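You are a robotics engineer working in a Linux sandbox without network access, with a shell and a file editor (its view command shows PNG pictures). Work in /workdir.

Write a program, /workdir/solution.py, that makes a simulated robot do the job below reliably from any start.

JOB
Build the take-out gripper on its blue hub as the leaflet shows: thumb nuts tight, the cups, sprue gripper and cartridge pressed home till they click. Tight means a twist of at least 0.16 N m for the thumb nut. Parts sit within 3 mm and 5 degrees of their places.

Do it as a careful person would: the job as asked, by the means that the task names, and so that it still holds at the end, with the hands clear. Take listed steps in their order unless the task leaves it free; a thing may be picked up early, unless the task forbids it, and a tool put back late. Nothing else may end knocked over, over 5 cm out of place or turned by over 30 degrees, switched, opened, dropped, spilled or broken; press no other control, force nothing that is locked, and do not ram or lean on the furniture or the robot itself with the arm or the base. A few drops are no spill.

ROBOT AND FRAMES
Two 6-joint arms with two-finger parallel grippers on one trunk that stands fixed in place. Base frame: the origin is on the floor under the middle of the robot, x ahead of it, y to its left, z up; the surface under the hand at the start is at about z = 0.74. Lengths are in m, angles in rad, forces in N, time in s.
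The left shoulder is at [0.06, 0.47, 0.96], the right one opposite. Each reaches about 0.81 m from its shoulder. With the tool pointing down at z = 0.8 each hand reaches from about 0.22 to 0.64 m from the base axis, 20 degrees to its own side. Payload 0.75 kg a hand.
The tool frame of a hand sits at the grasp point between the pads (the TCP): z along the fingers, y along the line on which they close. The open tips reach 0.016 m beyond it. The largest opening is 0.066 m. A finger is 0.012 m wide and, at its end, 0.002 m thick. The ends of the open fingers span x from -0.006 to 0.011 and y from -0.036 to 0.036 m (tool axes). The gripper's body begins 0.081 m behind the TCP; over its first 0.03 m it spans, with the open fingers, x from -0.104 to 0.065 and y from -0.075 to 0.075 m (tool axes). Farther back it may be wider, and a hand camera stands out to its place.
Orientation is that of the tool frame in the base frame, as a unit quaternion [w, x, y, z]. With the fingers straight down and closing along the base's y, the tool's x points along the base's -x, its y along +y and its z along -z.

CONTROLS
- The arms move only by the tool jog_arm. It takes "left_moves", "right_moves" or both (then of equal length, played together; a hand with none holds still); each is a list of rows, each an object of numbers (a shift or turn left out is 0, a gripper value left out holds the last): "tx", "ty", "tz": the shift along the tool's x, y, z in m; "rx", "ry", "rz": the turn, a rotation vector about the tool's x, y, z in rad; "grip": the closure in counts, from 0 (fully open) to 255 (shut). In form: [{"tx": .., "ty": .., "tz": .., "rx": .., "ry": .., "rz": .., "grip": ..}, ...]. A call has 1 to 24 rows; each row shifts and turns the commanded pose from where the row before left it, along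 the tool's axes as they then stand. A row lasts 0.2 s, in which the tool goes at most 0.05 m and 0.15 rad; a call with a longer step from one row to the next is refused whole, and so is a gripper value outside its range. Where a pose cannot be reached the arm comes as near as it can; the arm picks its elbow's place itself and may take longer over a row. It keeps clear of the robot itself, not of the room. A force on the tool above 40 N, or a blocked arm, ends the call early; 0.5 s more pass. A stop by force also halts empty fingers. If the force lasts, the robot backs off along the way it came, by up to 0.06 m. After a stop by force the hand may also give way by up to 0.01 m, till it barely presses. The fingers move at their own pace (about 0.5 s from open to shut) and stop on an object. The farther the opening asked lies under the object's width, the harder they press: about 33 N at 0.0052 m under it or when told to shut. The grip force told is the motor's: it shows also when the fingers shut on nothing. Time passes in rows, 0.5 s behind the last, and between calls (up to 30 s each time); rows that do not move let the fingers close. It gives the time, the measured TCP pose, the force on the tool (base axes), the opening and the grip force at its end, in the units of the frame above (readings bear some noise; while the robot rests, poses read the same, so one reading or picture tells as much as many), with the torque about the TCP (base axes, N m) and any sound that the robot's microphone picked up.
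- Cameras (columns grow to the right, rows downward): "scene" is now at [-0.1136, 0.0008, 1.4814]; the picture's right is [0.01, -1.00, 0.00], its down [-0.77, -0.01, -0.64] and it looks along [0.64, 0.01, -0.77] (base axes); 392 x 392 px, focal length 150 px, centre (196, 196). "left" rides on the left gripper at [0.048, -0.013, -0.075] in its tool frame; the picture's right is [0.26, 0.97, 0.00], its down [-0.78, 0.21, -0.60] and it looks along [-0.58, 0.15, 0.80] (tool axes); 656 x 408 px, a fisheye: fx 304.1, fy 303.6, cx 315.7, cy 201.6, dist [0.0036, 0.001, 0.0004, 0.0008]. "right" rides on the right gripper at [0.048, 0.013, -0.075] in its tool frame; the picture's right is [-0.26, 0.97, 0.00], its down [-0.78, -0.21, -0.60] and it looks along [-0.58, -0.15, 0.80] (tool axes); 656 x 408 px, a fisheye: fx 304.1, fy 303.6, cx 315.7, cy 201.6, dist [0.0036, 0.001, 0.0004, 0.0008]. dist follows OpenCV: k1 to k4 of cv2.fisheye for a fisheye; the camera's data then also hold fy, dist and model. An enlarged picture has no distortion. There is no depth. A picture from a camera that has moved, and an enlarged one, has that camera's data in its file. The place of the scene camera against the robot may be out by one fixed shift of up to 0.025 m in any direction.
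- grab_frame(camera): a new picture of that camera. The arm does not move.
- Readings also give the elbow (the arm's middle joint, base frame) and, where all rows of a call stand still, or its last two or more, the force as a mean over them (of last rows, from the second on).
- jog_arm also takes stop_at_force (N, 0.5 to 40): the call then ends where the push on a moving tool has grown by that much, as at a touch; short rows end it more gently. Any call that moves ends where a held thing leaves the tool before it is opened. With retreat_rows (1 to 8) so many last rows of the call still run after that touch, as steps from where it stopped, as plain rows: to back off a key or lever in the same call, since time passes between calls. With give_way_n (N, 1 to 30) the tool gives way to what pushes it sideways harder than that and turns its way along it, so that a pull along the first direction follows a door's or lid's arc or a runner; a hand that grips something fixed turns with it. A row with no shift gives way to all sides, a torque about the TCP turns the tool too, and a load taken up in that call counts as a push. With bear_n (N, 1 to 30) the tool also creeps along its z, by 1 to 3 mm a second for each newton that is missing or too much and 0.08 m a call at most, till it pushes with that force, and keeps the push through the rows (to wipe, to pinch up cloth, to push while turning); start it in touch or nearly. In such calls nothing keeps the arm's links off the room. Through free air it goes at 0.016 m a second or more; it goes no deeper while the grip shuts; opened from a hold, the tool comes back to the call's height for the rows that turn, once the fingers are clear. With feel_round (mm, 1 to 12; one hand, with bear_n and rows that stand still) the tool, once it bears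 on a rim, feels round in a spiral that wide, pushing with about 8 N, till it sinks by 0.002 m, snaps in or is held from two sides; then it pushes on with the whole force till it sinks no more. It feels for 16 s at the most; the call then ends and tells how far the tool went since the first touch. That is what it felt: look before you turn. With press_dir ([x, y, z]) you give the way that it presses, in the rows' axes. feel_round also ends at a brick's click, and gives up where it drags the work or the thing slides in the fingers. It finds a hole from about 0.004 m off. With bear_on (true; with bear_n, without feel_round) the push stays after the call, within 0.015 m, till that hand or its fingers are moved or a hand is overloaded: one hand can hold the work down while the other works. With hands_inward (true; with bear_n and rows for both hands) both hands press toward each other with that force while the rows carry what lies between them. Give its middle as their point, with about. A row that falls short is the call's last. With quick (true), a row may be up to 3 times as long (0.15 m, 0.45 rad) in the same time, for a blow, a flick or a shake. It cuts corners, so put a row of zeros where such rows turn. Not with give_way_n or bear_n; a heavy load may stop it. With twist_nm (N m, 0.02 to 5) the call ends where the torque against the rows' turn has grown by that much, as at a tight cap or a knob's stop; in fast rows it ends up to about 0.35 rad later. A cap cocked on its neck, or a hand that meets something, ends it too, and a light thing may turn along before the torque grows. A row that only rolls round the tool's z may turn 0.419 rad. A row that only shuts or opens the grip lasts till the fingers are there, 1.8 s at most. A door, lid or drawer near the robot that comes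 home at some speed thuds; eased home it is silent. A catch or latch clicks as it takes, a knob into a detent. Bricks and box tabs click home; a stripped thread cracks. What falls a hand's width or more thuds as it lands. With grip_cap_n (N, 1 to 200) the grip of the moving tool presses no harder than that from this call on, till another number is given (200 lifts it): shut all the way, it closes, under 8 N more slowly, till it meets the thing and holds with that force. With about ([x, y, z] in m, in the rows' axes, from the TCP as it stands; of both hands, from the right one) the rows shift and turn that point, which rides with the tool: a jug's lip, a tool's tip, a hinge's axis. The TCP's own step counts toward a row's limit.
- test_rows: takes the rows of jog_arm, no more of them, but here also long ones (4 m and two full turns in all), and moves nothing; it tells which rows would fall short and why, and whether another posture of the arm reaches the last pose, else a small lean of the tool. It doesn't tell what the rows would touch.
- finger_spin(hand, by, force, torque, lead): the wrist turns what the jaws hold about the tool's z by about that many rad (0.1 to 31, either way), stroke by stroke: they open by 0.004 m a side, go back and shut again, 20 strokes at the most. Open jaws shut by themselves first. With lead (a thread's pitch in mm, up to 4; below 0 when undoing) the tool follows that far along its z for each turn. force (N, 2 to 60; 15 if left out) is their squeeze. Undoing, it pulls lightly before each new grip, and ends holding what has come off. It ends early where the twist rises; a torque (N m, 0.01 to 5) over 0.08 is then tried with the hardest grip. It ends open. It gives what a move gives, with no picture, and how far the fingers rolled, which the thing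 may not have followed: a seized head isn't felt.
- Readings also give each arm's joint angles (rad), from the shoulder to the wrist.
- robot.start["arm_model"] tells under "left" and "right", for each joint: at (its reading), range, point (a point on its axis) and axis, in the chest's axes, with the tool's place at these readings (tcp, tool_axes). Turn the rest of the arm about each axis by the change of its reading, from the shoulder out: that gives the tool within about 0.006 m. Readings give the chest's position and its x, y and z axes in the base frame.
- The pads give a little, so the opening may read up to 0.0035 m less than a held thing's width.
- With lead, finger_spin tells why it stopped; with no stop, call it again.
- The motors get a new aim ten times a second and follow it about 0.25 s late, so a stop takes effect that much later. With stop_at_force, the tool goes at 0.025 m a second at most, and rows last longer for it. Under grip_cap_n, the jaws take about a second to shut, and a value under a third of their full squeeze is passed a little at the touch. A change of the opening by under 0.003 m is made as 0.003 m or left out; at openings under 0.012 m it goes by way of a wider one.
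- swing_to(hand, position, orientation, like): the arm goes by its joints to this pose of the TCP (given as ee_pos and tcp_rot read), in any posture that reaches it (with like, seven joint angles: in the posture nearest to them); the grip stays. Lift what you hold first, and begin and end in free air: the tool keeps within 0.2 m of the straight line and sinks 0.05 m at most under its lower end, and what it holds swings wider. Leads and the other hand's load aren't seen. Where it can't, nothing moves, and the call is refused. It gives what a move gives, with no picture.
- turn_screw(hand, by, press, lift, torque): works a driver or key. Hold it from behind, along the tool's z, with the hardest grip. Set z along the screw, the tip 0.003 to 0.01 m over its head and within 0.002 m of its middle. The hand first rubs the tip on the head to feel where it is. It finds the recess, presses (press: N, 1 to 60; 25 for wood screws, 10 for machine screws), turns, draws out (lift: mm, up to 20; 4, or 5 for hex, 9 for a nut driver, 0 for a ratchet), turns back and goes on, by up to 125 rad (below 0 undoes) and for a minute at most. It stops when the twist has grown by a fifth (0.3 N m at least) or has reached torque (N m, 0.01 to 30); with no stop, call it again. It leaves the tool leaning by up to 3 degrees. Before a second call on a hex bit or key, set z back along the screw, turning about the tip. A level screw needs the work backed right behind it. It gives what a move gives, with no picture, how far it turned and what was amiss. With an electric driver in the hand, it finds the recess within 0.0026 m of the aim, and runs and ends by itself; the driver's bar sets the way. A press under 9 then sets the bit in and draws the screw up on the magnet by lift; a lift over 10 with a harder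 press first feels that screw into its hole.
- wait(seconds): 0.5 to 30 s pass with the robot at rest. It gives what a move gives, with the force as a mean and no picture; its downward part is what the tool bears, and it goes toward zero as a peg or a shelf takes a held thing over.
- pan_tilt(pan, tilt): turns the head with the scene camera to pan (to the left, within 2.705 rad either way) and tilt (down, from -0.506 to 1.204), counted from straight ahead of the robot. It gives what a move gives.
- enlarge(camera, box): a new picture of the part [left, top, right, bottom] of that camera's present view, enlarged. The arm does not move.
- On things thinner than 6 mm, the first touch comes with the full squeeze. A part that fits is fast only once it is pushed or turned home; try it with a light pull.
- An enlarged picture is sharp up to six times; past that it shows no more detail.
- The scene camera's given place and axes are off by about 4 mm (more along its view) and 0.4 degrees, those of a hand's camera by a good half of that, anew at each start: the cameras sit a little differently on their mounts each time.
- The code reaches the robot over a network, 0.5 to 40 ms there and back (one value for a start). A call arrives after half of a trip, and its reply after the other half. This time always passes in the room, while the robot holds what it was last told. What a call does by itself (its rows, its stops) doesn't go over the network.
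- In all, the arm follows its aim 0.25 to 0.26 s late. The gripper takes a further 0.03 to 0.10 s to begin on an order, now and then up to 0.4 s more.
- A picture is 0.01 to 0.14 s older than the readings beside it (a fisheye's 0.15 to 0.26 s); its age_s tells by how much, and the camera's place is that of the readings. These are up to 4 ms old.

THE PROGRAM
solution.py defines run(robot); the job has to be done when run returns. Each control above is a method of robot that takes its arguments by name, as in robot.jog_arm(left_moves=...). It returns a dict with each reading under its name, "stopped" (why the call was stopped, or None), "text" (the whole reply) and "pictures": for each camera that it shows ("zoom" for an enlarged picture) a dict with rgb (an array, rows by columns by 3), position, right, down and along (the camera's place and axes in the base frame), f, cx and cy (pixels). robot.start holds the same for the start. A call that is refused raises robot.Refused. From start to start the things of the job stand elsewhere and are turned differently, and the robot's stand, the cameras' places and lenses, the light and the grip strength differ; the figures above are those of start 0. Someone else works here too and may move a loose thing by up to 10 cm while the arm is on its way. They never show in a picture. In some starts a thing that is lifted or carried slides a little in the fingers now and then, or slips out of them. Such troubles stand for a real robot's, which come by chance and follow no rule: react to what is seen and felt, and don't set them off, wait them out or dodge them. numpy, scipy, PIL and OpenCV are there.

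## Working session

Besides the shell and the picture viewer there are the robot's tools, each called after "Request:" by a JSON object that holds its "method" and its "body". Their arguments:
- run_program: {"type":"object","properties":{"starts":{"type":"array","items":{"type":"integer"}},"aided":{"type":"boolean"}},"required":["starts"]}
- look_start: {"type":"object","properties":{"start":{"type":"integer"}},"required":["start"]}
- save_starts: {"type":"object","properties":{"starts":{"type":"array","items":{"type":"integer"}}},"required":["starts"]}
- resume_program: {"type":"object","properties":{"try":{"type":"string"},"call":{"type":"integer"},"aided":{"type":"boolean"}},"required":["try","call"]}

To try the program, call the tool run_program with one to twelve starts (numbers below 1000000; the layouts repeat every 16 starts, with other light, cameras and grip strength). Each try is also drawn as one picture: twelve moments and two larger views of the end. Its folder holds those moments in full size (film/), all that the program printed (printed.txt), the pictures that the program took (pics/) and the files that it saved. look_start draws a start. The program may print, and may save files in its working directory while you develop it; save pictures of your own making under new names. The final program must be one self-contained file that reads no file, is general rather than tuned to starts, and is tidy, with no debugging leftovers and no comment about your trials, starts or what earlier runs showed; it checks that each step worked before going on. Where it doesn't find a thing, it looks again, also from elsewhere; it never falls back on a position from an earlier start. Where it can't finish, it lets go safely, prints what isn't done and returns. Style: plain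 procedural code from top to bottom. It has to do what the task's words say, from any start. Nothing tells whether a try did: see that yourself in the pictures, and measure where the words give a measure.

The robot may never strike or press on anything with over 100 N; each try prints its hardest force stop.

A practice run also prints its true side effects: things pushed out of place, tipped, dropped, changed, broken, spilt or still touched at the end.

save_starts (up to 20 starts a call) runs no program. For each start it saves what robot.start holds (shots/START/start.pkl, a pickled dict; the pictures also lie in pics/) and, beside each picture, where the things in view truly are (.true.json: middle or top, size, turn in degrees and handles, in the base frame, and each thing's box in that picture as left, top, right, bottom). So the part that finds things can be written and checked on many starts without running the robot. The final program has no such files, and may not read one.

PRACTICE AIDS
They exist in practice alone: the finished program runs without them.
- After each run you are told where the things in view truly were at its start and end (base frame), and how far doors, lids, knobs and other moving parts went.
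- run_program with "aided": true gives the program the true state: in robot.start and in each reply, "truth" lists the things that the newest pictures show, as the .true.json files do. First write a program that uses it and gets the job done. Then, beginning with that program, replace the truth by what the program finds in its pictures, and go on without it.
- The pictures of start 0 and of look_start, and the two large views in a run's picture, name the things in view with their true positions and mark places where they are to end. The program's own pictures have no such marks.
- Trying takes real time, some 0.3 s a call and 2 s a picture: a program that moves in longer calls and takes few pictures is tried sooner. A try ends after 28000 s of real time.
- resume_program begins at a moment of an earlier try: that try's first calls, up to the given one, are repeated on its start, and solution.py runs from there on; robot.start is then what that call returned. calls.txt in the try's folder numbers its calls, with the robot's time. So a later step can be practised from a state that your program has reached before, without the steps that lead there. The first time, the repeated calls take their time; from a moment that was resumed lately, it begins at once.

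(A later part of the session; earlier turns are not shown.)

```bash
cd /workdir; ls -R runs/003_start0; cat runs/003_start0/calls.txt; head -c 5000 runs/003_start0/printed.txt
```

```text
runs/003_start0:
calls.txt
film
film.png
pics
printed.txt
solution.py

runs/003_start0/film:
00_0s.png
01_0s.png
02_0s.png
03_4s.png
04_4s.png
05_4s.png
06_4s.png
07_4s.png
08_4s.png
09_7s.png
10_7s.png
11_7s.png

runs/003_start0/pics:
000_left.json
000_left.png
000_right.json
000_right.png
000_scene.json
000_scene.png
004_scene.json
004_scene.png
005_zoom.json
005_zoom.png
006_zoom.json
006_zoom.png
008_left.json
008_left.png
009_zoom.json
009_zoom.png
1 1.5 s swing_to
2 2.6 s swing_to
3 3.8 s pan_tilt
4 3.8 s grab_frame
5 3.8 s enlarge
6 3.9 s enlarge
7 5.8 s swing_to
8 5.9 s grab_frame
9 5.9 s enlarge
10 6.6 s jog_arm
[{'name': 'cup rail', 'centre': [0.547, 0.144, 0.771], 'size': [0.13, 0.02, 0.063], 'yaw': -85.0, 'tilt': 0, 'foot_top_z': [0.74, 0.803]}, {'name': 'cup rail', 'centre': [0.592, 0.13, 0.771], 'size': [0.13, 0.02, 0.063], 'yaw': -87.0, 'tilt': 0, 'foot_top_z': [0.74, 0.803]}, {'name': 'thumb nut', 'centre': [0.424, 0.143, 0.747], 'size': [0.024, 0.024, 0.015], 'yaw': -73.0, 'tilt': 0, 'foot_top_z': [0.74, 0.755]}, {'name': 'suction cup', 'centre': [0.513, -0.211, 0.763], 'size': [0.03, 0.03, 0.027], 'yaw': -86.0, 'tilt': 0, 'foot_top_z': [0.75, 0.777]}, {'name': 'suction cup', 'centre': [0.518, -0.275, 0.763], 'size': [0.03, 0.03, 0.027], 'yaw': -86.0, 'tilt': 0, 'foot_top_z': [0.75, 0.777]}, {'name': 'thumb nut', 'centre': [0.487, 0.082, 0.747], 'size': [0.024, 0.024, 0.015], 'yaw': -64.0, 'tilt': 0, 'foot_top_z': [0.74, 0.755]}, {'name': 'suction cup', 'centre': [0.577, -0.207, 0.763], 'size': [0.03, 0.03, 0.027], 'yaw': -86.0, 'tilt': 0, 'foot_top_z': [0.75, 0.777]},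 {'name': 'suction cup', 'centre': [0.581, -0.271, 0.763], 'size': [0.03, 0.03, 0.027], 'yaw': -86.0, 'tilt': 0, 'foot_top_z': [0.75, 0.777]}, {'name': 'sprue gripper', 'centre': [0.375, -0.142, 0.78], 'size': [0.032, 0.02, 0.068], 'yaw': -89.0, 'tilt': 0, 'foot_top_z': [0.746, 0.814]}, {'name': 'vacuum cartridge', 'centre': [0.376, -0.21, 0.771], 'size': [0.018, 0.018, 0.05], 'yaw': -89.0, 'tilt': 0, 'foot_top_z': [0.746, 0.796]}, {'name': 'parts block', 'centre': [0.376, -0.176, 0.749], 'size': [0.12, 0.04, 0.018], 'yaw': -89.0, 'tilt': 0, 'foot_top_z': [0.74, 0.758]}, {'name': 'peg board', 'centre': [0.547, -0.241, 0.748], 'size': [0.12, 0.12, 0.016], 'yaw': -86.0, 'tilt': 0, 'foot_top_z': [0.74, 0.756]}]
['Refused', 'start']
clock: 1.5
left_ee_pos: [0.3008, 0.2972, 1.0945]
left_tcp_rot: [-0.011, 0.0, 1.0, 0.006]
left_force: [2.3, -2.7, 2.0]
left_ft_torque: [0.05, 0.08, 0.06]
left_gripper_width: 0.066
left_finger_force: 0.0
left_joint angles: [0.621, -0.187, 0.0, 1.663, 0.002, 1.691, 0.621]
left_elbow: [0.0619, 0.468, 1.2659]
right_ee_pos: [0.3461, -0.235, 1.0759]
right_tcp_rot: [-0.007, -0.002, 1.0, -0.006]
right_force: [2.0, 0.4, 0.4]
right_ft_torque: [-0.02, 0.02, -0.02]
right_gripper_width: 0.066
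right_finger_force: 0.0
right_joint angles: [0.688, 0.051, 0.0, 1.457, 0.0, 1.653, 0.684]
right_elbow: [0.1182, -0.4228, 1.2571]
chest position: [-0.0001, -0.0002, 0.96]
chest axes: [[1.0, 0.0, 0.0], [0.0, 1.0, 0.0], [0.0, 0.0, 1.0]]
head pan, tilt: [0.009, 0.88]
clock: 2.6
left_ee_pos: [0.3006, 0.2973, 1.0942]
left_tcp_rot: [-0.011, 0.0, 1.0, 0.006]
left_force: [2.5, -2.4, 1.2]
left_ft_torque: [0.01, 0.06, 0.06]
left_gripper_width: 0.066
left_finger_force: 0.0
left_joint angles: [0.621, -0.187, 0.0, 1.665, 0.002, 1.689, 0.62]
left_elbow: [0.0619, 0.468, 1.2659]
right_ee_pos: [0.3021, -0.3469, 1.0954]
right_tcp_rot: [-0.006, 0.0, 1.0, -0.004]
right_force: [2.7, 2.2, 2.0]
right_ft_torque: [0.02, -0.02, -0.06]
right_gripper_width: 0.066
right_finger_force: 0.0
right_joint angles: [0.471, -0.274, 0.0, 1.744, -0.002, 1.688, 0.471]
right_elbow: [0.0389, -0.4811, 1.2651]
chest position: [-0.0001, -0.0002, 0.96]
chest axes: [[1.0, 0.0, 0.0], [0.0, 1.0, 0.0], [0.0, 0.0, 1.0]]
head pan, tilt: [0.009, 0.88]
clock: 3.8
left_ee_pos: [0.3005, 0.2975, 1.0942]
left_tcp_rot: [-0.01, 0.0, 1.0, 0.007]
left_force: [2.5, -2.3, 2.1]
left_ft_torque: [0.02, 0.04, 0.07]
left_gripper_width: 0.066
left_finger_force: 0.1
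left_joint angles: [0.621, -0.188, 0.0, 1.665, 0.002, 1.689, 0.62]
left_elbow: [0.0619, 0.4691, 1.2659]
right_ee_pos: [0.3011, -0.3474, 1.0951]
right_tcp_rot: [-0.007, 0.0, 1.0, -0.005]
right_force: [2.7, 1.7, 2.2]
right_ft_torque: [0.01, -0.02, -0.04]
right_gripper_width: 0.066
right_finger_force: 0.1
right_joint angles: [0.471, -0.276, 0.0, 1.747, -0.002, 1.688, 0.469]
right_elbow: [0.0378, -0.4809, 1.265]
chest position: [-0.0001, -0.0002, 0.96]
chest axes: [[1.0, 0.0, 0.0], [0.0, 1.0, 0.0], [0.0, 0.0, 1.0]]
head pan, tilt: [-0.002, 0.7] dict_keys([])
taken
4.35 times; it has an f, cx and cy of its own {'position': array([-1.0190e-01, -2.0000e-04,  1.4993e+00]), 'right': array([-0.0014, -1.    ,  0.    ]), 'down': array([-0.6436,  0.0009, -0.7654]), 'along': array([ 0.7654, -0.0011, -0.6436]), 'f': 652.8, 'cx': 200.4, 'cy': 276.6, 'age_s': 0.051} (392, 392, 3)
3.92 times; it has an f, cx and cy of its own
clock: 5.8
left_ee_pos: [0.5195, 0.0534, 0.9861]
left_tcp_rot: [0.234, 0.004, 0.972, 0.012]
left_force: [-5.4, 5.8, -1.4]
left_ft_torque: [0.03, 0.07, -0.08]
left_gripper_width: 0.066
left_finger_force: 0.1
left_joint angles: [0.85, 0.841, 0.0, 0.567, -0.365, 1.435, 0.836]
left_elbow: [0.234, 0.2721, 1.1158]
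right_ee_pos: [0.301, -0.3477, 1.0949]
right_tcp_rot: [-0.007, 0.0, 1.0, -0.005]
right_force: [2.5, 1.8, 0.3]
right_ft_torque: [0.07, 0.01, -0.04]
right_gripper_width: 0.066
right_finger_force: 0.1
right_joint angles: [0.471, -0.276, 0.0, 1.749, -0.002, 1.688, 0.469]
right_elbow: [0.0378, -0.4809, 1.265]
chest position: [-0.0001, -0.0002, 0.96]
c
```

View /workdir/runs/003_start0/film.png

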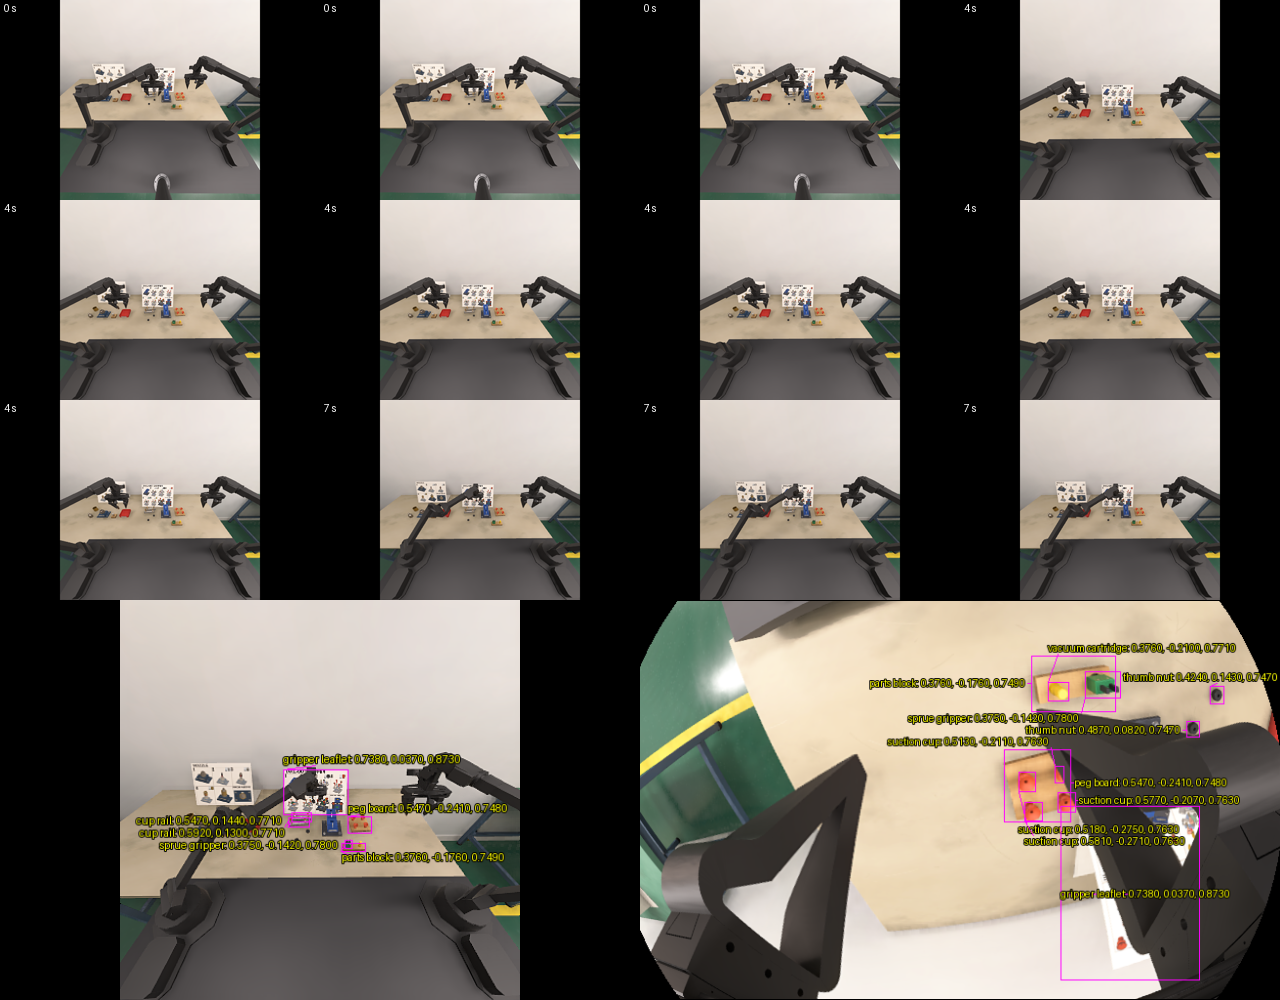

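```bash
cd /workdir; python3 -c "
from PIL import Image
W=Image.new('RGB',(1568,784))
W.paste(Image.open('runs/003_start0/pics/005_zoom.png').resize((784,784),Image.LANCZOS),(0,0))
W.paste(Image.open('runs/003_start0/pics/006_zoom.png').resize((784,784),Image.LANCZOS),(784,0))
W.save('pics/a.png')
W=Image.new('RGB',(1312,656))
W.paste(Image.open('runs/003_start0/pics/008_left.png').rotate(180),(0,0))
W.paste(Image.open('runs/003_start0/pics/009_zoom.png').rotate(180),(656,0))
W.save('pics/b.png')
"
```

```text
(no output)
```

View /workdir/pics/a.png

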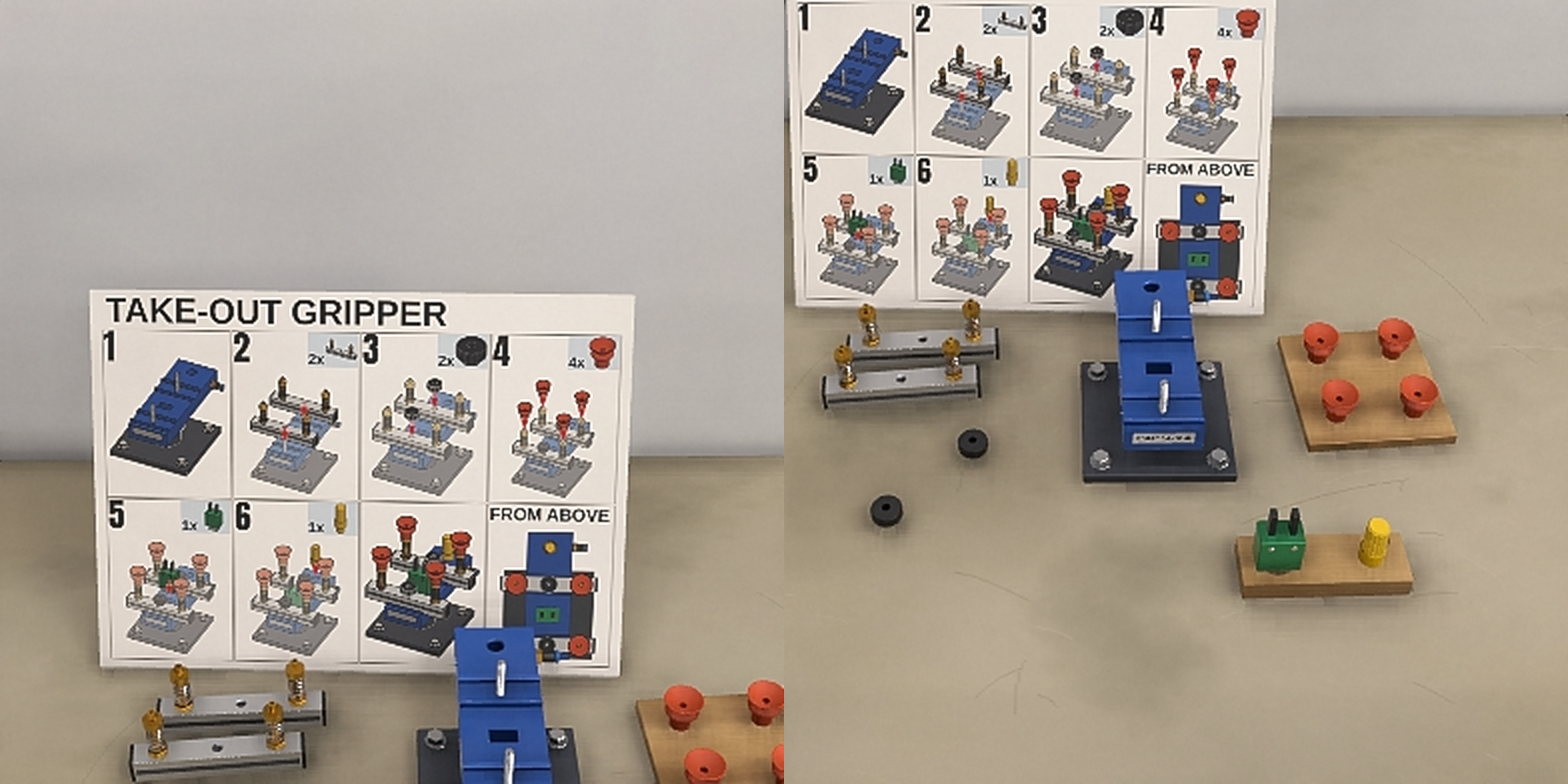

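View /workdir/pics/b.png

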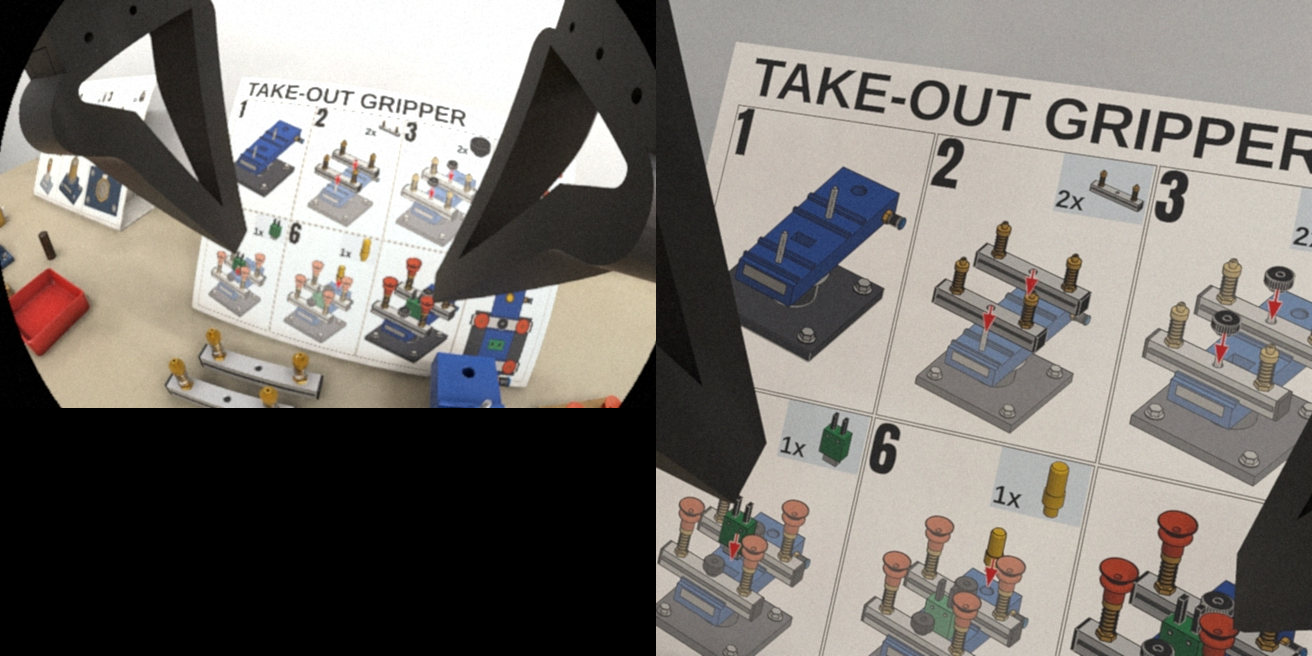

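```bash
cd /workdir; mkdir -p dev; cat > dev/base0.py <<'EOF'
import numpy as np, pickle
from scipy.spatial.transform import Rotation as Rot
np.set_printoptions(precision=4,suppress=True,linewidth=160)
def q2R(q): return Rot.from_quat([q[1],q[2],q[3],q[0]]).as_matrix()
def R2q(R):
    q=Rot.from_matrix(R).as_quat(); return [float(q[3]),float(q[0]),float(q[1]),float(q[2])]
DOWN=np.diag([-1.,1,-1])
def RZ(d): return Rot.from_euler('z',d,degrees=True).as_matrix()
def RY(d): return Rot.from_euler('y',d,degrees=True).as_matrix()
def RX(d): return Rot.from_euler('x',d,degrees=True).as_matrix()
LOG=[]
class Rec:
    def __init__(s,robot): s._r=robot; s.start=robot.start; s.Refused=robot.Refused
    def __getattr__(s,n):
        def f(**k):
            r=getattr(s._r,n)(**k)
            LOG.append((n,k,{a:(b if a!='pictures' else {c:{x:y for x,y in p.items() if x!='rgb'} for c,p in b.items()}) for a,b in r.items()}))
            return r
        return f
def dump(): pickle.dump(LOG,open('log.pkl','wb'))
EOF
cat dev/base0.py > solution.py; cat >> solution.py <<'EOF'
def run(robot):
    robot=Rec(robot)
    robot.swing_to(hand='left',position=[0.3,0.3,1.1],orientation=R2q(DOWN))
    robot.swing_to(hand='right',position=[0.3,-0.35,1.1],orientation=R2q(DOWN))
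    robot.pan_tilt(pan=0.0,tilt=0.85)
    robot.enlarge(camera='scene',box=[170,160,235,225])
    def view(h,p,R,zoom=True):
        try: robot.swing_to(hand=h,position=list(p),orientation=R2q(R))
        except robot.Refused as e: print('refused',p,e); return
        robot.wait(seconds=1)
        r=robot.grab_frame(camera=h)
        if zoom: robot.enlarge(camera=h,box=[165,0,465,300])
        print(len(LOG),p)
    view('right',[0.47,-0.08,0.98],RY(20)@DOWN)
    view('right',[0.52,-0.08,0.93],RY(20)@DOWN)
    view('right',[0.46,-0.08,0.90],DOWN)
    view('right',[0.52,-0.14,0.92],RZ(90)@DOWN)
    view('right',[0.50,-0.17,0.89],RZ(70)@RY(-30)@DOWN)
    view('right',[0.52,-0.24,0.90],DOWN)
    view('right',[0.52,-0.24,0.83],DOWN)
    view('right',[0.36,-0.17,0.90],DOWN)
    view('right',[0.36,-0.22,0.87],RZ(70)@RY(-20)@DOWN)
    robot.swing_to(hand='right',position=[0.3,-0.35,1.1],orientation=R2q(DOWN))
    view('left',[0.50,0.13,0.90],DOWN)
    view('left',[0.55,0.16,0.88],RZ(-90)@DOWN)
    view('left',[0.42,0.14,0.82],RZ(-45)@DOWN)
    view('left',[0.50,0.0,0.89],RZ(-60)@RY(-30)@DOWN)
    view('left',[0.50,-0.06,0.93],RZ(-60)@DOWN)
    for i in range(3):
        r=robot.jog_arm(left_moves=[{'tz':0.0}]); print(r['left_ee_pos'],r['left_joint angles'],r['left_force'])
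    for ax in ('tz','tx','ty'):
      for sg in (-1,1):
        for i in range(8):
            r=robot.jog_arm(left_moves=[{ax:0.002*sg}]); print(ax,sg,r['left_ee_pos'],r['left_joint angles'],r['left_force'])
    dump()
EOF
```

```text
(no output)
```

Request:
{"method": "run_program", "body": {"starts": [0], "aided": true}}

```text
start 0: the program ran to its end; ended at 79 s after 103 calls; force stops 0; side effects: none; picture: runs/004_start0/film.png
truly, at the start (base frame, m): cup rail middle [0.547, 0.144, 0.771], turned -85.0 degrees; cup rail middle [0.592, 0.13, 0.771], turned -87.0 degrees; thumb nut middle [0.424, 0.143, 0.747], turned -73.0 degrees; suction cup middle [0.513, -0.211, 0.763], turned -86.0 degrees; suction cup middle [0.518, -0.275, 0.763], turned -86.0 degrees; thumb nut middle [0.487, 0.082, 0.747], turned -64.0 degrees; suction cup middle [0.577, -0.207, 0.763], turned -86.0 degrees; suction cup middle [0.581, -0.271, 0.763], turned -86.0 degrees; sprue gripper middle [0.375, -0.142, 0.78], turned -89.0 degrees; vacuum cartridge middle [0.376, -0.21, 0.771], turned -89.0 degrees; parts block middle [0.376, -0.176, 0.749], turned -89.0 degrees; peg board middle [0.547, -0.241, 0.748], turned -86.0 degrees
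truly, at the end (base frame, m): cup rail middle [0.547, 0.144, 0.771], turned -85.0 degrees; cup rail middle [0.592, 0.13, 0.771], turned -87.0 degrees; thumb nut middle [0.424, 0.143, 0.747], turned -73.0 degrees; suction cup middle [0.513, -0.211, 0.763], turned -86.0 degrees; suction cup middle [0.518, -0.275, 0.763], turned -86.0 degrees; thumb nut middle [0.487, 0.082, 0.747], turned -64.0 degrees; suction cup middle [0.577, -0.207, 0.763], turned -86.0 degrees; suction cup middle [0.581, -0.271, 0.763], turned -86.0 degrees; sprue gripper middle [0.375, -0.142, 0.78], turned -89.0 degrees; vacuum cartridge middle [0.376, -0.21, 0.771], turned -89.0 degrees; gripper leaflet middle [0.738, 0.037, 0.873], turned -92.0 degrees; parts block middle [0.376, -0.176, 0.749], turned -89.0 degrees; peg board middle [0.547, -0.241, 0.748], turned -86.0 degrees
-0.0045, 0.8822] [0.778, 0.848, 0.0, 0.909, 0.164, 0.915, -0.337] [-5.9, 6.1, -0.4]
tx -1 [0.5062, -0.0057, 0.884] [0.778, 0.853, 0.0, 0.894, 0.162, 0.923, -0.333] [-4.9, 5.8, -0.8]
tx 1 [0.5067, -0.0062, 0.8843] [0.778, 0.853, 0.0, 0.894, 0.162, 0.92, -0.333] [3.5, -2.1, 1.1]
tx 1 [0.5053, -0.0044, 0.8785] [0.778, 0.853, 0.0, 0.911, 0.162, 0.909, -0.333] [3.0, -3.1, 0.2]
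tx 1 [0.5039, -0.0031, 0.8735] [0.778, 0.853, 0.0, 0.929, 0.164, 0.899, -0.333] [4.7, -4.5, -0.4]
tx 1 [0.5018, -0.0017, 0.8684] [0.778, 0.852, 0.0, 0.944, 0.166, 0.89, -0.335] [6.1, -5.9, -0.4]
tx 1 [0.5002, -0.0002, 0.8658] [0.778, 0.848, 0.0, 0.96, 0.168, 0.881, -0.337] [6.0, -6.2, -1.1]
tx 1 [0.4994, 0.0008, 0.8651] [0.778, 0.843, 0.0, 0.972, 0.169, 0.874, -0.34] [6.2, -6.9, -1.7]
tx 1 [0.4981, 0.0018, 0.8641] [0.778, 0.836, 0.0, 0.99, 0.171, 0.864, -0.344] [5.8, -5.1, 0.1]
tx 1 [0.4963, 0.0034, 0.863] [0.778, 0.827, 0.0, 1.007, 0.173, 0.855, -0.349] [5.3, -5.8, -1.1]
ty -1 [0.496, 0.0038, 0.863] [0.778, 0.826, 0.0, 1.014, 0.173, 0.852, -0.349] [5.6, -5.0, -1.1]
ty -1 [0.4959, 0.004, 0.8627] [0.778, 0.824, 0.0, 1.019, 0.173, 0.846, -0.349] [6.7, -5.2, -1.2]
ty -1 [0.4951, 0.0035, 0.8631] [0.78, 0.822, 0.0, 1.019, 0.171, 0.846, -0.349] [5.9, -5.8, -0.3]
ty -1 [0.4929, 0.0025, 0.8625] [0.784, 0.819, 0.0, 1.028, 0.169, 0.841, -0.346] [5.7, -5.3, -1.1]
ty -1 [0.4909, 0.0016, 0.8624] [0.787, 0.815, 0.0, 1.033, 0.169, 0.838, -0.342] [5.1, -5.0, -1.4]
ty -1 [0.4901, 0.0006, 0.8632] [0.791, 0.813, 0.0, 1.035, 0.168, 0.838, -0.339] [6.0, -5.7, -1.3]
ty -1 [0.4876, -0.0007, 0.8627] [0.796, 0.812, 0.0, 1.04, 0.164, 0.834, -0.332] [5.4, -5.7, -1.1]
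ty -1 [0.4862, -0.0017, 0.8624] [0.798, 0.812, 0.0, 1.042, 0.162, 0.833, -0.328] [5.8, -5.9, -1.9]
ty 1 [0.4859, -0.002, 0.8624] [0.799, 0.812, 0.0, 1.042, 0.162, 0.833, -0.326] [5.6, -4.2, 0.1]
ty 1 [0.4858, -0.002, 0.8625] [0.799, 0.812, 0.0, 1.042, 0.162, 0.833, -0.326] [1.9, -2.5, -1.9]
ty 1 [0.485, -0.0015, 0.8623] [0.799, 0.81, 0.0, 1.042, 0.164, 0.838, -0.326] [-0.8, 0.6, -1.9]
ty 1 [0.4852, -0.0012, 0.8627] [0.798, 0.81, 0.0, 1.04, 0.166, 0.84, -0.332] [-2.1, 0.6, -1.2]
ty 1 [0.4873, -0.0007, 0.8645] [0.794, 0.81, 0.0, 1.037, 0.168, 0.841, -0.333] [-2.4, 2.0, -1.2]
ty 1 [0.4893, 0.0005, 0.866] [0.791, 0.81, 0.0, 1.031, 0.169, 0.846, -0.339] [-2.6, 2.8, -1.0]
ty 1 [0.4906, 0.0011, 0.8662] [0.787, 0.81, 0.0, 1.03, 0.171, 0.846, -0.344] [-2.0, 0.8, -1.2]
ty 1 [0.4934, 0.0026, 0.8684] [0.782, 0.81, 0.0, 1.025, 0.173, 0.85, -0.347] [-2.6, 3.6, 0.5]
```

```bash
cd /workdir; head -50 runs/004_start0/printed.txt; ls runs/004_start0 runs/004_start0/pics | grep -v json | tr '\n' ' '; cat > dev/mont.py <<'EOF'
import sys
from PIL import Image, ImageDraw
def mont(files,out='/workdir/pics/m.png',cols=3,w=520,rot=True):
    ims=[]
    for f in files:
        im=Image.open(f).convert('RGB') if isinstance(f,str) else Image.fromarray(f)
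        im=im.resize((w,int(im.height*w/im.width)),Image.LANCZOS)
        if isinstance(f,str): ImageDraw.Draw(im).text((3,3),f.split('/')[-1],fill=(255,0,255))
        ims.append(im)
    rows=[ims[i:i+cols] for i in range(0,len(ims),cols)]
    H=sum(max(i.height for i in r) for r in rows)
    W=Image.new('RGB',(w*cols,H)); y=0
    for r in rows:
        for k,i in enumerate(r): W.paste(i,(k*w,y))
        y+=max(i.height for i in r)
    W.save(out)
if __name__=='__main__':
    mont(sys.argv[3:],cols=int(sys.argv[1]),w=int(sys.argv[2]))
EOF
python3 dev/mont.py 3 520 $(ls runs/004_start0/pics/*_right.png runs/004_start0/pics/*_left.png | grep -v 000_)
```

```text
refused [0.47, -0.08, 0.98] it found no way there; nothing moved
refused [0.52, -0.08, 0.93] it found no way there; nothing moved
8 [0.46, -0.08, 0.9]
12 [0.52, -0.14, 0.92]
16 [0.5, -0.17, 0.89]
20 [0.52, -0.24, 0.9]
24 [0.52, -0.24, 0.83]
28 [0.36, -0.17, 0.9]
32 [0.36, -0.22, 0.87]
37 [0.5, 0.13, 0.9]
41 [0.55, 0.16, 0.88]
45 [0.42, 0.14, 0.82]
49 [0.5, 0.0, 0.89]
refused [0.5, -0.06, 0.93] it found no way there; nothing moved
[0.4979, 0.0061, 0.8755] [0.773, 0.798, 0.0, 1.028, 0.176, 0.848, -0.353] [-4.4, 3.7, 0.1]
[0.4979, 0.006, 0.8756] [0.773, 0.798, 0.0, 1.026, 0.176, 0.848, -0.353] [-3.8, 3.6, -0.2]
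[0.498, 0.0059, 0.8756] [0.773, 0.798, 0.0, 1.026, 0.176, 0.848, -0.353] [-3.2, 3.6, 0.3]
tz -1 [0.4979, 0.0058, 0.8756] [0.773, 0.798, 0.0, 1.026, 0.176, 0.848, -0.354] [-0.6, 0.3, 0.1]
tz -1 [0.4981, 0.0058, 0.8757] [0.773, 0.798, 0.0, 1.026, 0.176, 0.848, -0.354] [1.4, -0.8, -0.3]
tz -1 [0.4975, 0.0062, 0.8746] [0.773, 0.798, 0.0, 1.03, 0.176, 0.848, -0.354] [4.2, -4.2, -0.1]
tz -1 [0.4964, 0.007, 0.873] [0.773, 0.798, 0.0, 1.035, 0.176, 0.848, -0.354] [5.5, -4.3, -1.1]
tz -1 [0.4959, 0.0073, 0.8725] [0.773, 0.798, 0.0, 1.035, 0.176, 0.85, -0.354] [4.9, -5.2, -0.8]
tz -1 [0.4951, 0.0084, 0.8736] [0.773, 0.791, 0.0, 1.044, 0.176, 0.85, -0.356] [5.6, -4.4, -1.7]
tz -1 [0.494, 0.0092, 0.8762] [0.773, 0.782, 0.0, 1.051, 0.178, 0.85, -0.358] [4.6, -4.7, -1.4]
tz -1 [0.4937, 0.0094, 0.8777] [0.773, 0.778, 0.0, 1.051, 0.178, 0.853, -0.358] [6.1, -4.9, -0.9]
tz 1 [0.4935, 0.0096, 0.8777] [0.773, 0.778, 0.0, 1.051, 0.178, 0.855, -0.358] [1.1, -0.9, -1.2]
tz 1 [0.4935, 0.0095, 0.8778] [0.773, 0.778, 0.0, 1.051, 0.178, 0.855, -0.358] [0.8, -0.2, -0.2]
tz 1 [0.4937, 0.0094, 0.8781] [0.773, 0.778, 0.0, 1.051, 0.178, 0.853, -0.358] [-2.2, 2.9, -0.5]
tz 1 [0.4938, 0.0091, 0.8787] [0.773, 0.778, 0.0, 1.049, 0.178, 0.853, -0.358] [-3.2, 3.1, 0.2]
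tz 1 [0.4959, 0.0073, 0.882] [0.773, 0.78, 0.0, 1.038, 0.176, 0.855, -0.358] [-4.8, 5.7, 0.1]
tz 1 [0.4958, 0.0076, 0.8802] [0.773, 0.784, 0.0, 1.037, 0.176, 0.855, -0.358] [-4.7, 4.1, 0.3]
tz 1 [0.4966, 0.0066, 0.8779] [0.773, 0.791, 0.0, 1.03, 0.176, 0.855, -0.358] [-4.8, 4.8, 0.8]
tz 1 [0.4968, 0.0066, 0.8763] [0.773, 0.794, 0.0, 1.03, 0.176, 0.853, -0.358] [-5.3, 5.2, -0.2]
tx -1 [0.4984, 0.005, 0.8769] [0.773, 0.801, 0.0, 1.016, 0.175, 0.855, -0.356] [-5.3, 6.0, -0.3]
tx -1 [0.5003, 0.0032, 0.8786] [0.773, 0.81, 0.0, 0.995, 0.173, 0.867, -0.354] [-5.2, 4.5, -0.8]
tx -1 [0.5008, 0.0027, 0.8787] [0.773, 0.812, 0.0, 0.988, 0.171, 0.871, -0.353] [-5.1, 5.0, -0.5]
tx -1 [0.5023, 0.0011, 0.8793] [0.775, 0.822, 0.0, 0.969, 0.169, 0.881, -0.347] [-4.7, 5.4, 0.8]
tx -1 [0.5035, -0.0005, 0.88] [0.775, 0.831, 0.0, 0.949, 0.168, 0.892, -0.346] [-4.7, 5.5, -0.5]
tx -1 [0.5042, -0.0025, 0.8817] [0.777, 0.838, 0.0, 0.932, 0.166, 0.902, -0.34] [-5.8, 6.0, -0.6]
tx -1 [0.5051, -0.0045, 0.8822] [0.778, 0.848, 0.0, 0.909, 0.164, 0.915, -0.337] [-5.9, 6.1, -0.4]
tx -1 [0.5062, -0.0057, 0.884] [0.778, 0.853, 0.0, 0.894, 0.162, 0.923, -0.333] [-4.9, 5.8, -0.8]
tx 1 [0.5067, -0.0062, 0.8843] [0.778, 0.853, 0.0, 0.894, 0.162, 0.92, -0.333] [3.5, -2.1, 1.1]
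tx 1 [0.5053, -0.0044, 0.8785] [0.778, 0.853, 0.0, 0.911, 0.162, 0.909, -0.333] [3.0, -3.1, 0.2]
tx 1 [0.5039, -0.0031, 0.8735] [0.778, 0.853, 0.0, 0.929, 0.164, 0.899, -0.333] [4.7, -4.5, -0.4]
tx 1 [0.5018, -0.0017, 0.8684] [0.778, 0.852, 0.0, 0.944, 0.166, 0.89, -0.335] [6.1, -5.9, -0.4]
tx 1 [0.5002, -0.0002, 0.8658] [0.778, 0.848, 0.0, 0.96, 0.168, 0.881, -0.337] [6.0, -6.2, -1.1]
tx 1 [0.4994, 0.0008, 0.8651] [0.778, 0.843, 0.0, 0.972, 0.169, 0.874, -0.34] [6.2, -6.9, -1.7]
tx 1 [0.4981, 0.0018, 0.8641] [0.778, 0.836, 0.0, 0.99, 0.171, 0.864, -0.344] [5.8, -5.1, 0.1]
tx 1 [0.4963, 0.0034, 0.863] [0.778, 0.827, 0.0, 1.007, 0.173, 0.855, -0.349] [5.3, -5.8, -1.1]
ty -1 [0.496, 0.0038, 0.863] [0.778, 0.826, 0.0, 1.014, 0.173, 0.852, -0.349] [5.6, -5.0, -1.1]
runs/004_start0: calls.txt film film.png log.pkl pics printed.txt solution.py  runs/004_start0/pics: 000_left.png 000_right.png 000_scene.png 004_zoom.png 010_right.png 011_zoom.png 015_right.png 016_zoom.png 019_right.png 020_zoom.png 024_right.png 025_zoom.png 028_right.png 029_zoom.png 033_right.png 034_zoom.png 038_right.png 039_zoom.png 044_left.png 045_zoom.png 048_left.png 049_zoom.png 053_left.png 054_zoom.png 057_left.png 058_zoom.png 
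```

View /workdir/pics/m.png

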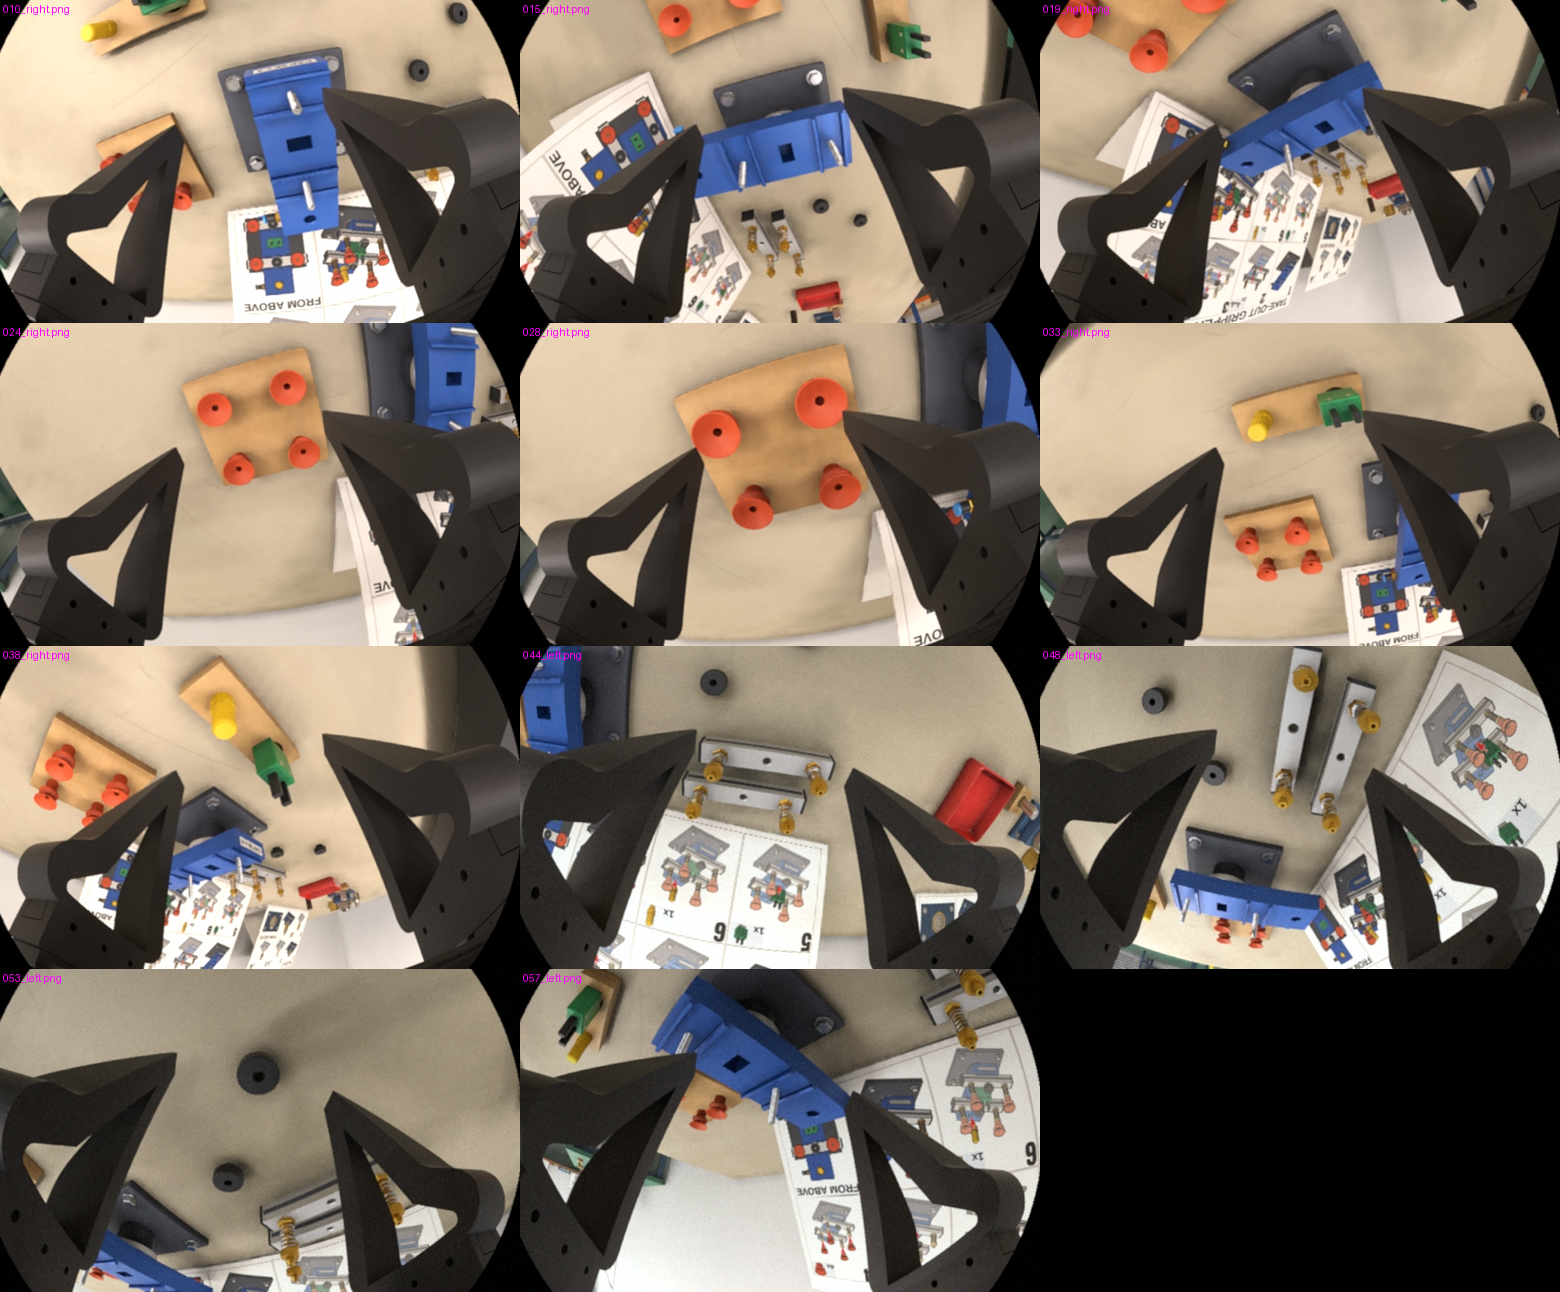

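```bash
cd /workdir; P=runs/004_start0/pics; python3 dev/mont.py 3 620 $P/011_zoom.png $P/016_zoom.png $P/029_zoom.png $P/039_zoom.png $P/045_zoom.png $P/054_zoom.png; cat $P/004_zoom.json $P/011_zoom.json
```

```text
{"position": [-0.1116, 0.0002, 1.484], "right": [0.002, -1.0, 0.0], "down": [-0.7523, -0.0015, -0.6588], "along": [0.6588, 0.0013, -0.7523], "f": 903.9, "cx": 156.8, "cy": 217.1, "age_s": 0.034}{"position": [0.4118, -0.0703, 0.9652], "right": [0.2536, 0.967, -0.026], "down": [0.787, -0.1906, 0.5868], "along": [0.5625, -0.1692, -0.8093], "f": 508.6, "cx": 329.8, "cy": 455.3, "age_s": 0.217}
```

View /workdir/pics/m.png

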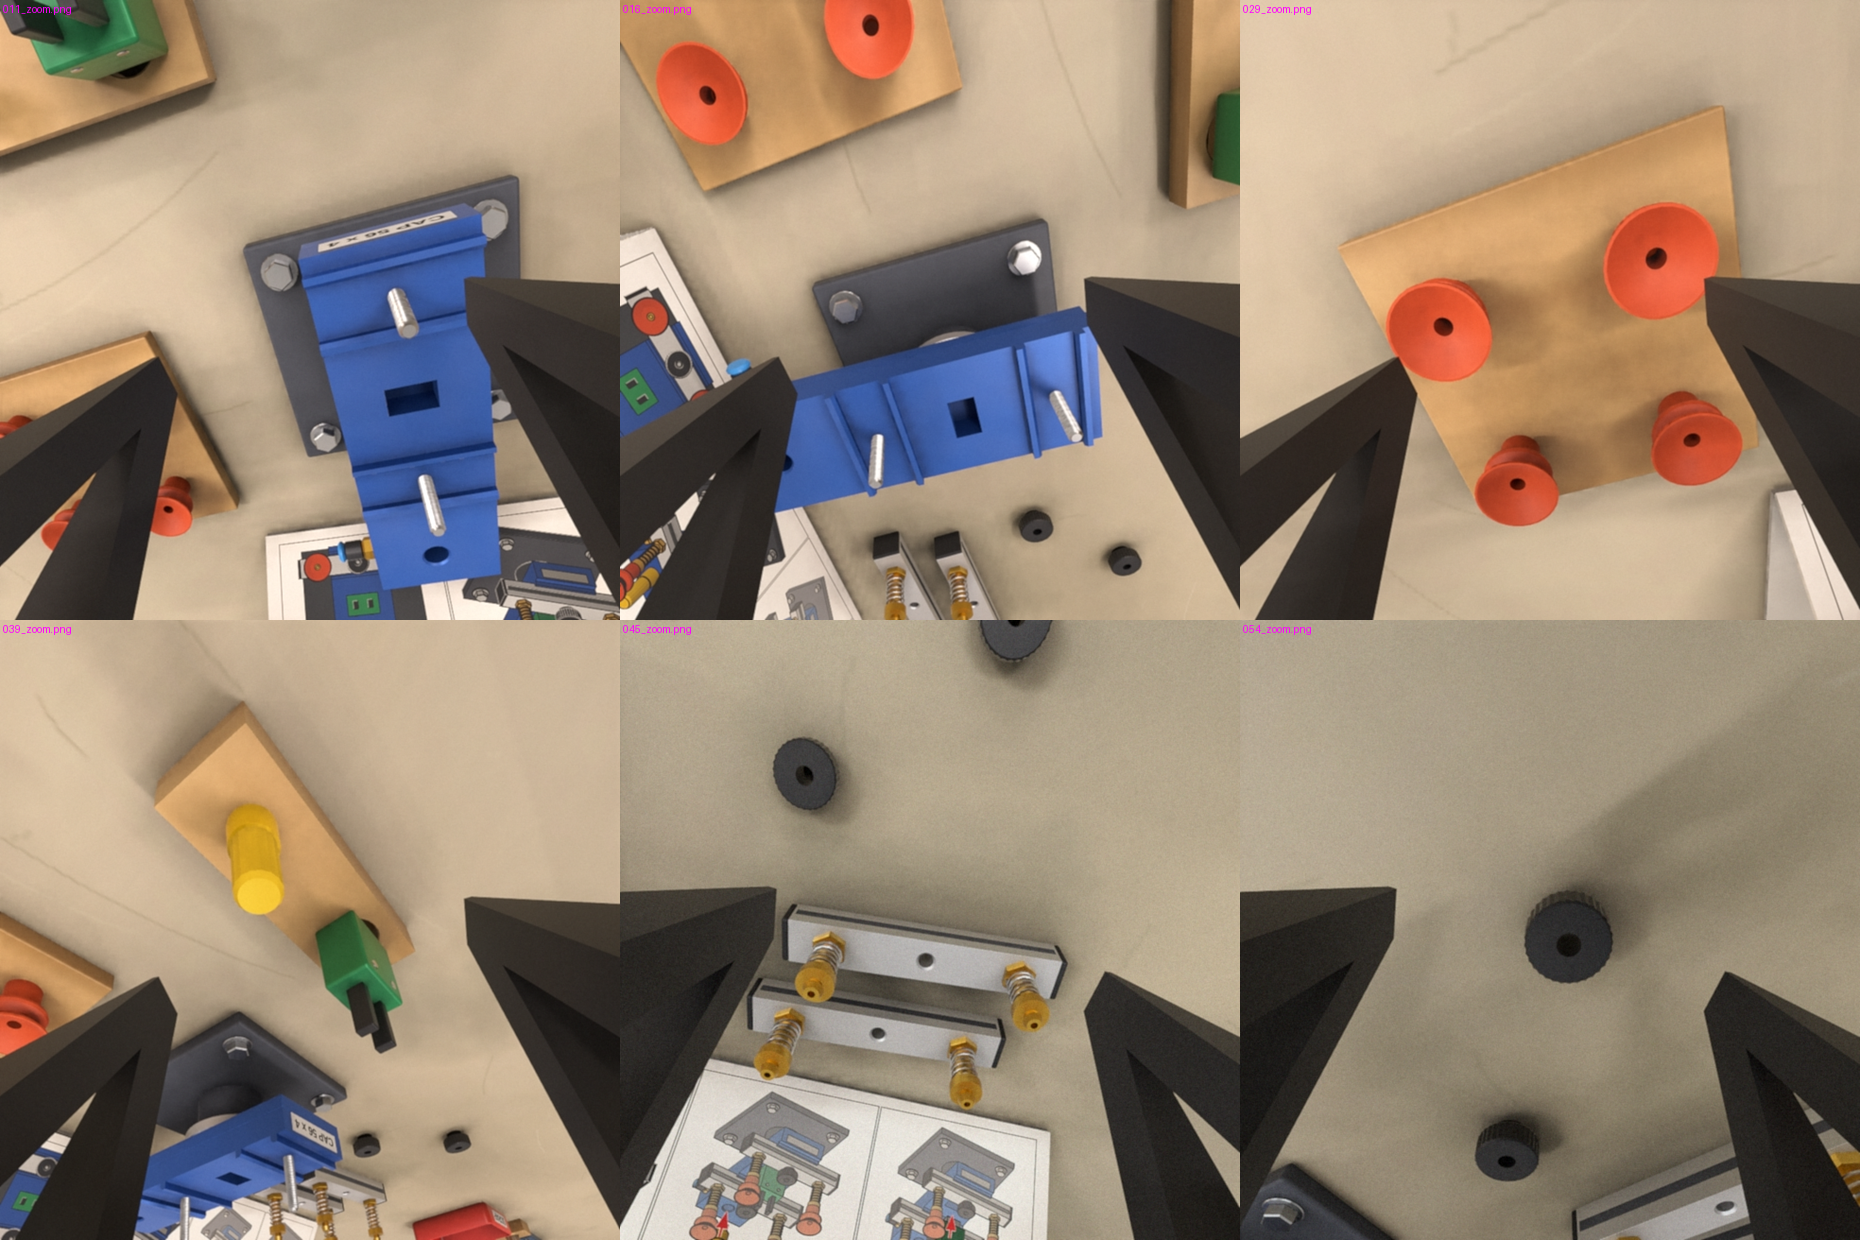

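```bash
cd /workdir; P=runs/004_start0/pics; cat > dev/crop.py <<'EOF'
import sys
from PIL import Image, ImageDraw
def crop(f,box,s,step=20):
    im=Image.open(f).convert('RGB') if isinstance(f,str) else Image.fromarray(f)
    im=im.crop(box).resize((int((box[2]-box[0])*s),int((box[3]-box[1])*s)),Image.BICUBIC)
    d=ImageDraw.Draw(im)
    for x in range((box[0]//step+1)*step,box[2],step):
        X=(x+0.5-box[0])*s; d.line([X,0,X,8],fill=(255,0,255)); d.text((X+2,8),str(x),fill=(255,0,255))
        for y in range((box[1]//step+1)*step,box[3],step):
            Y=(y+0.5-box[1])*s; d.point([X,Y],fill=(255,0,255)); d.point([X+1,Y],fill=(255,0,255))
    for y in range((box[1]//step+1)*step,box[3],step):
        Y=(y+0.5-box[1])*s; d.line([0,Y,8,Y],fill=(255,0,255)); d.text((10,Y-4),str(y),fill=(255,0,255))
    return im
def side(ims,out='/workdir/pics/m.png'):
    W=Image.new('RGB',(sum(i.width for i in ims),max(i.height for i in ims))); x=0
    for i in ims: W.paste(i,(x,0)); x+=i.width
    W.save(out)
EOF
python3 -c "
import sys; sys.path.insert(0,'dev')
from crop import *
side([crop('$P/004_zoom.png',(170,80,340,340),4),crop('$P/011_zoom.png',(240,170,580,640),2.3)])
"
```

```text
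(no output)
```

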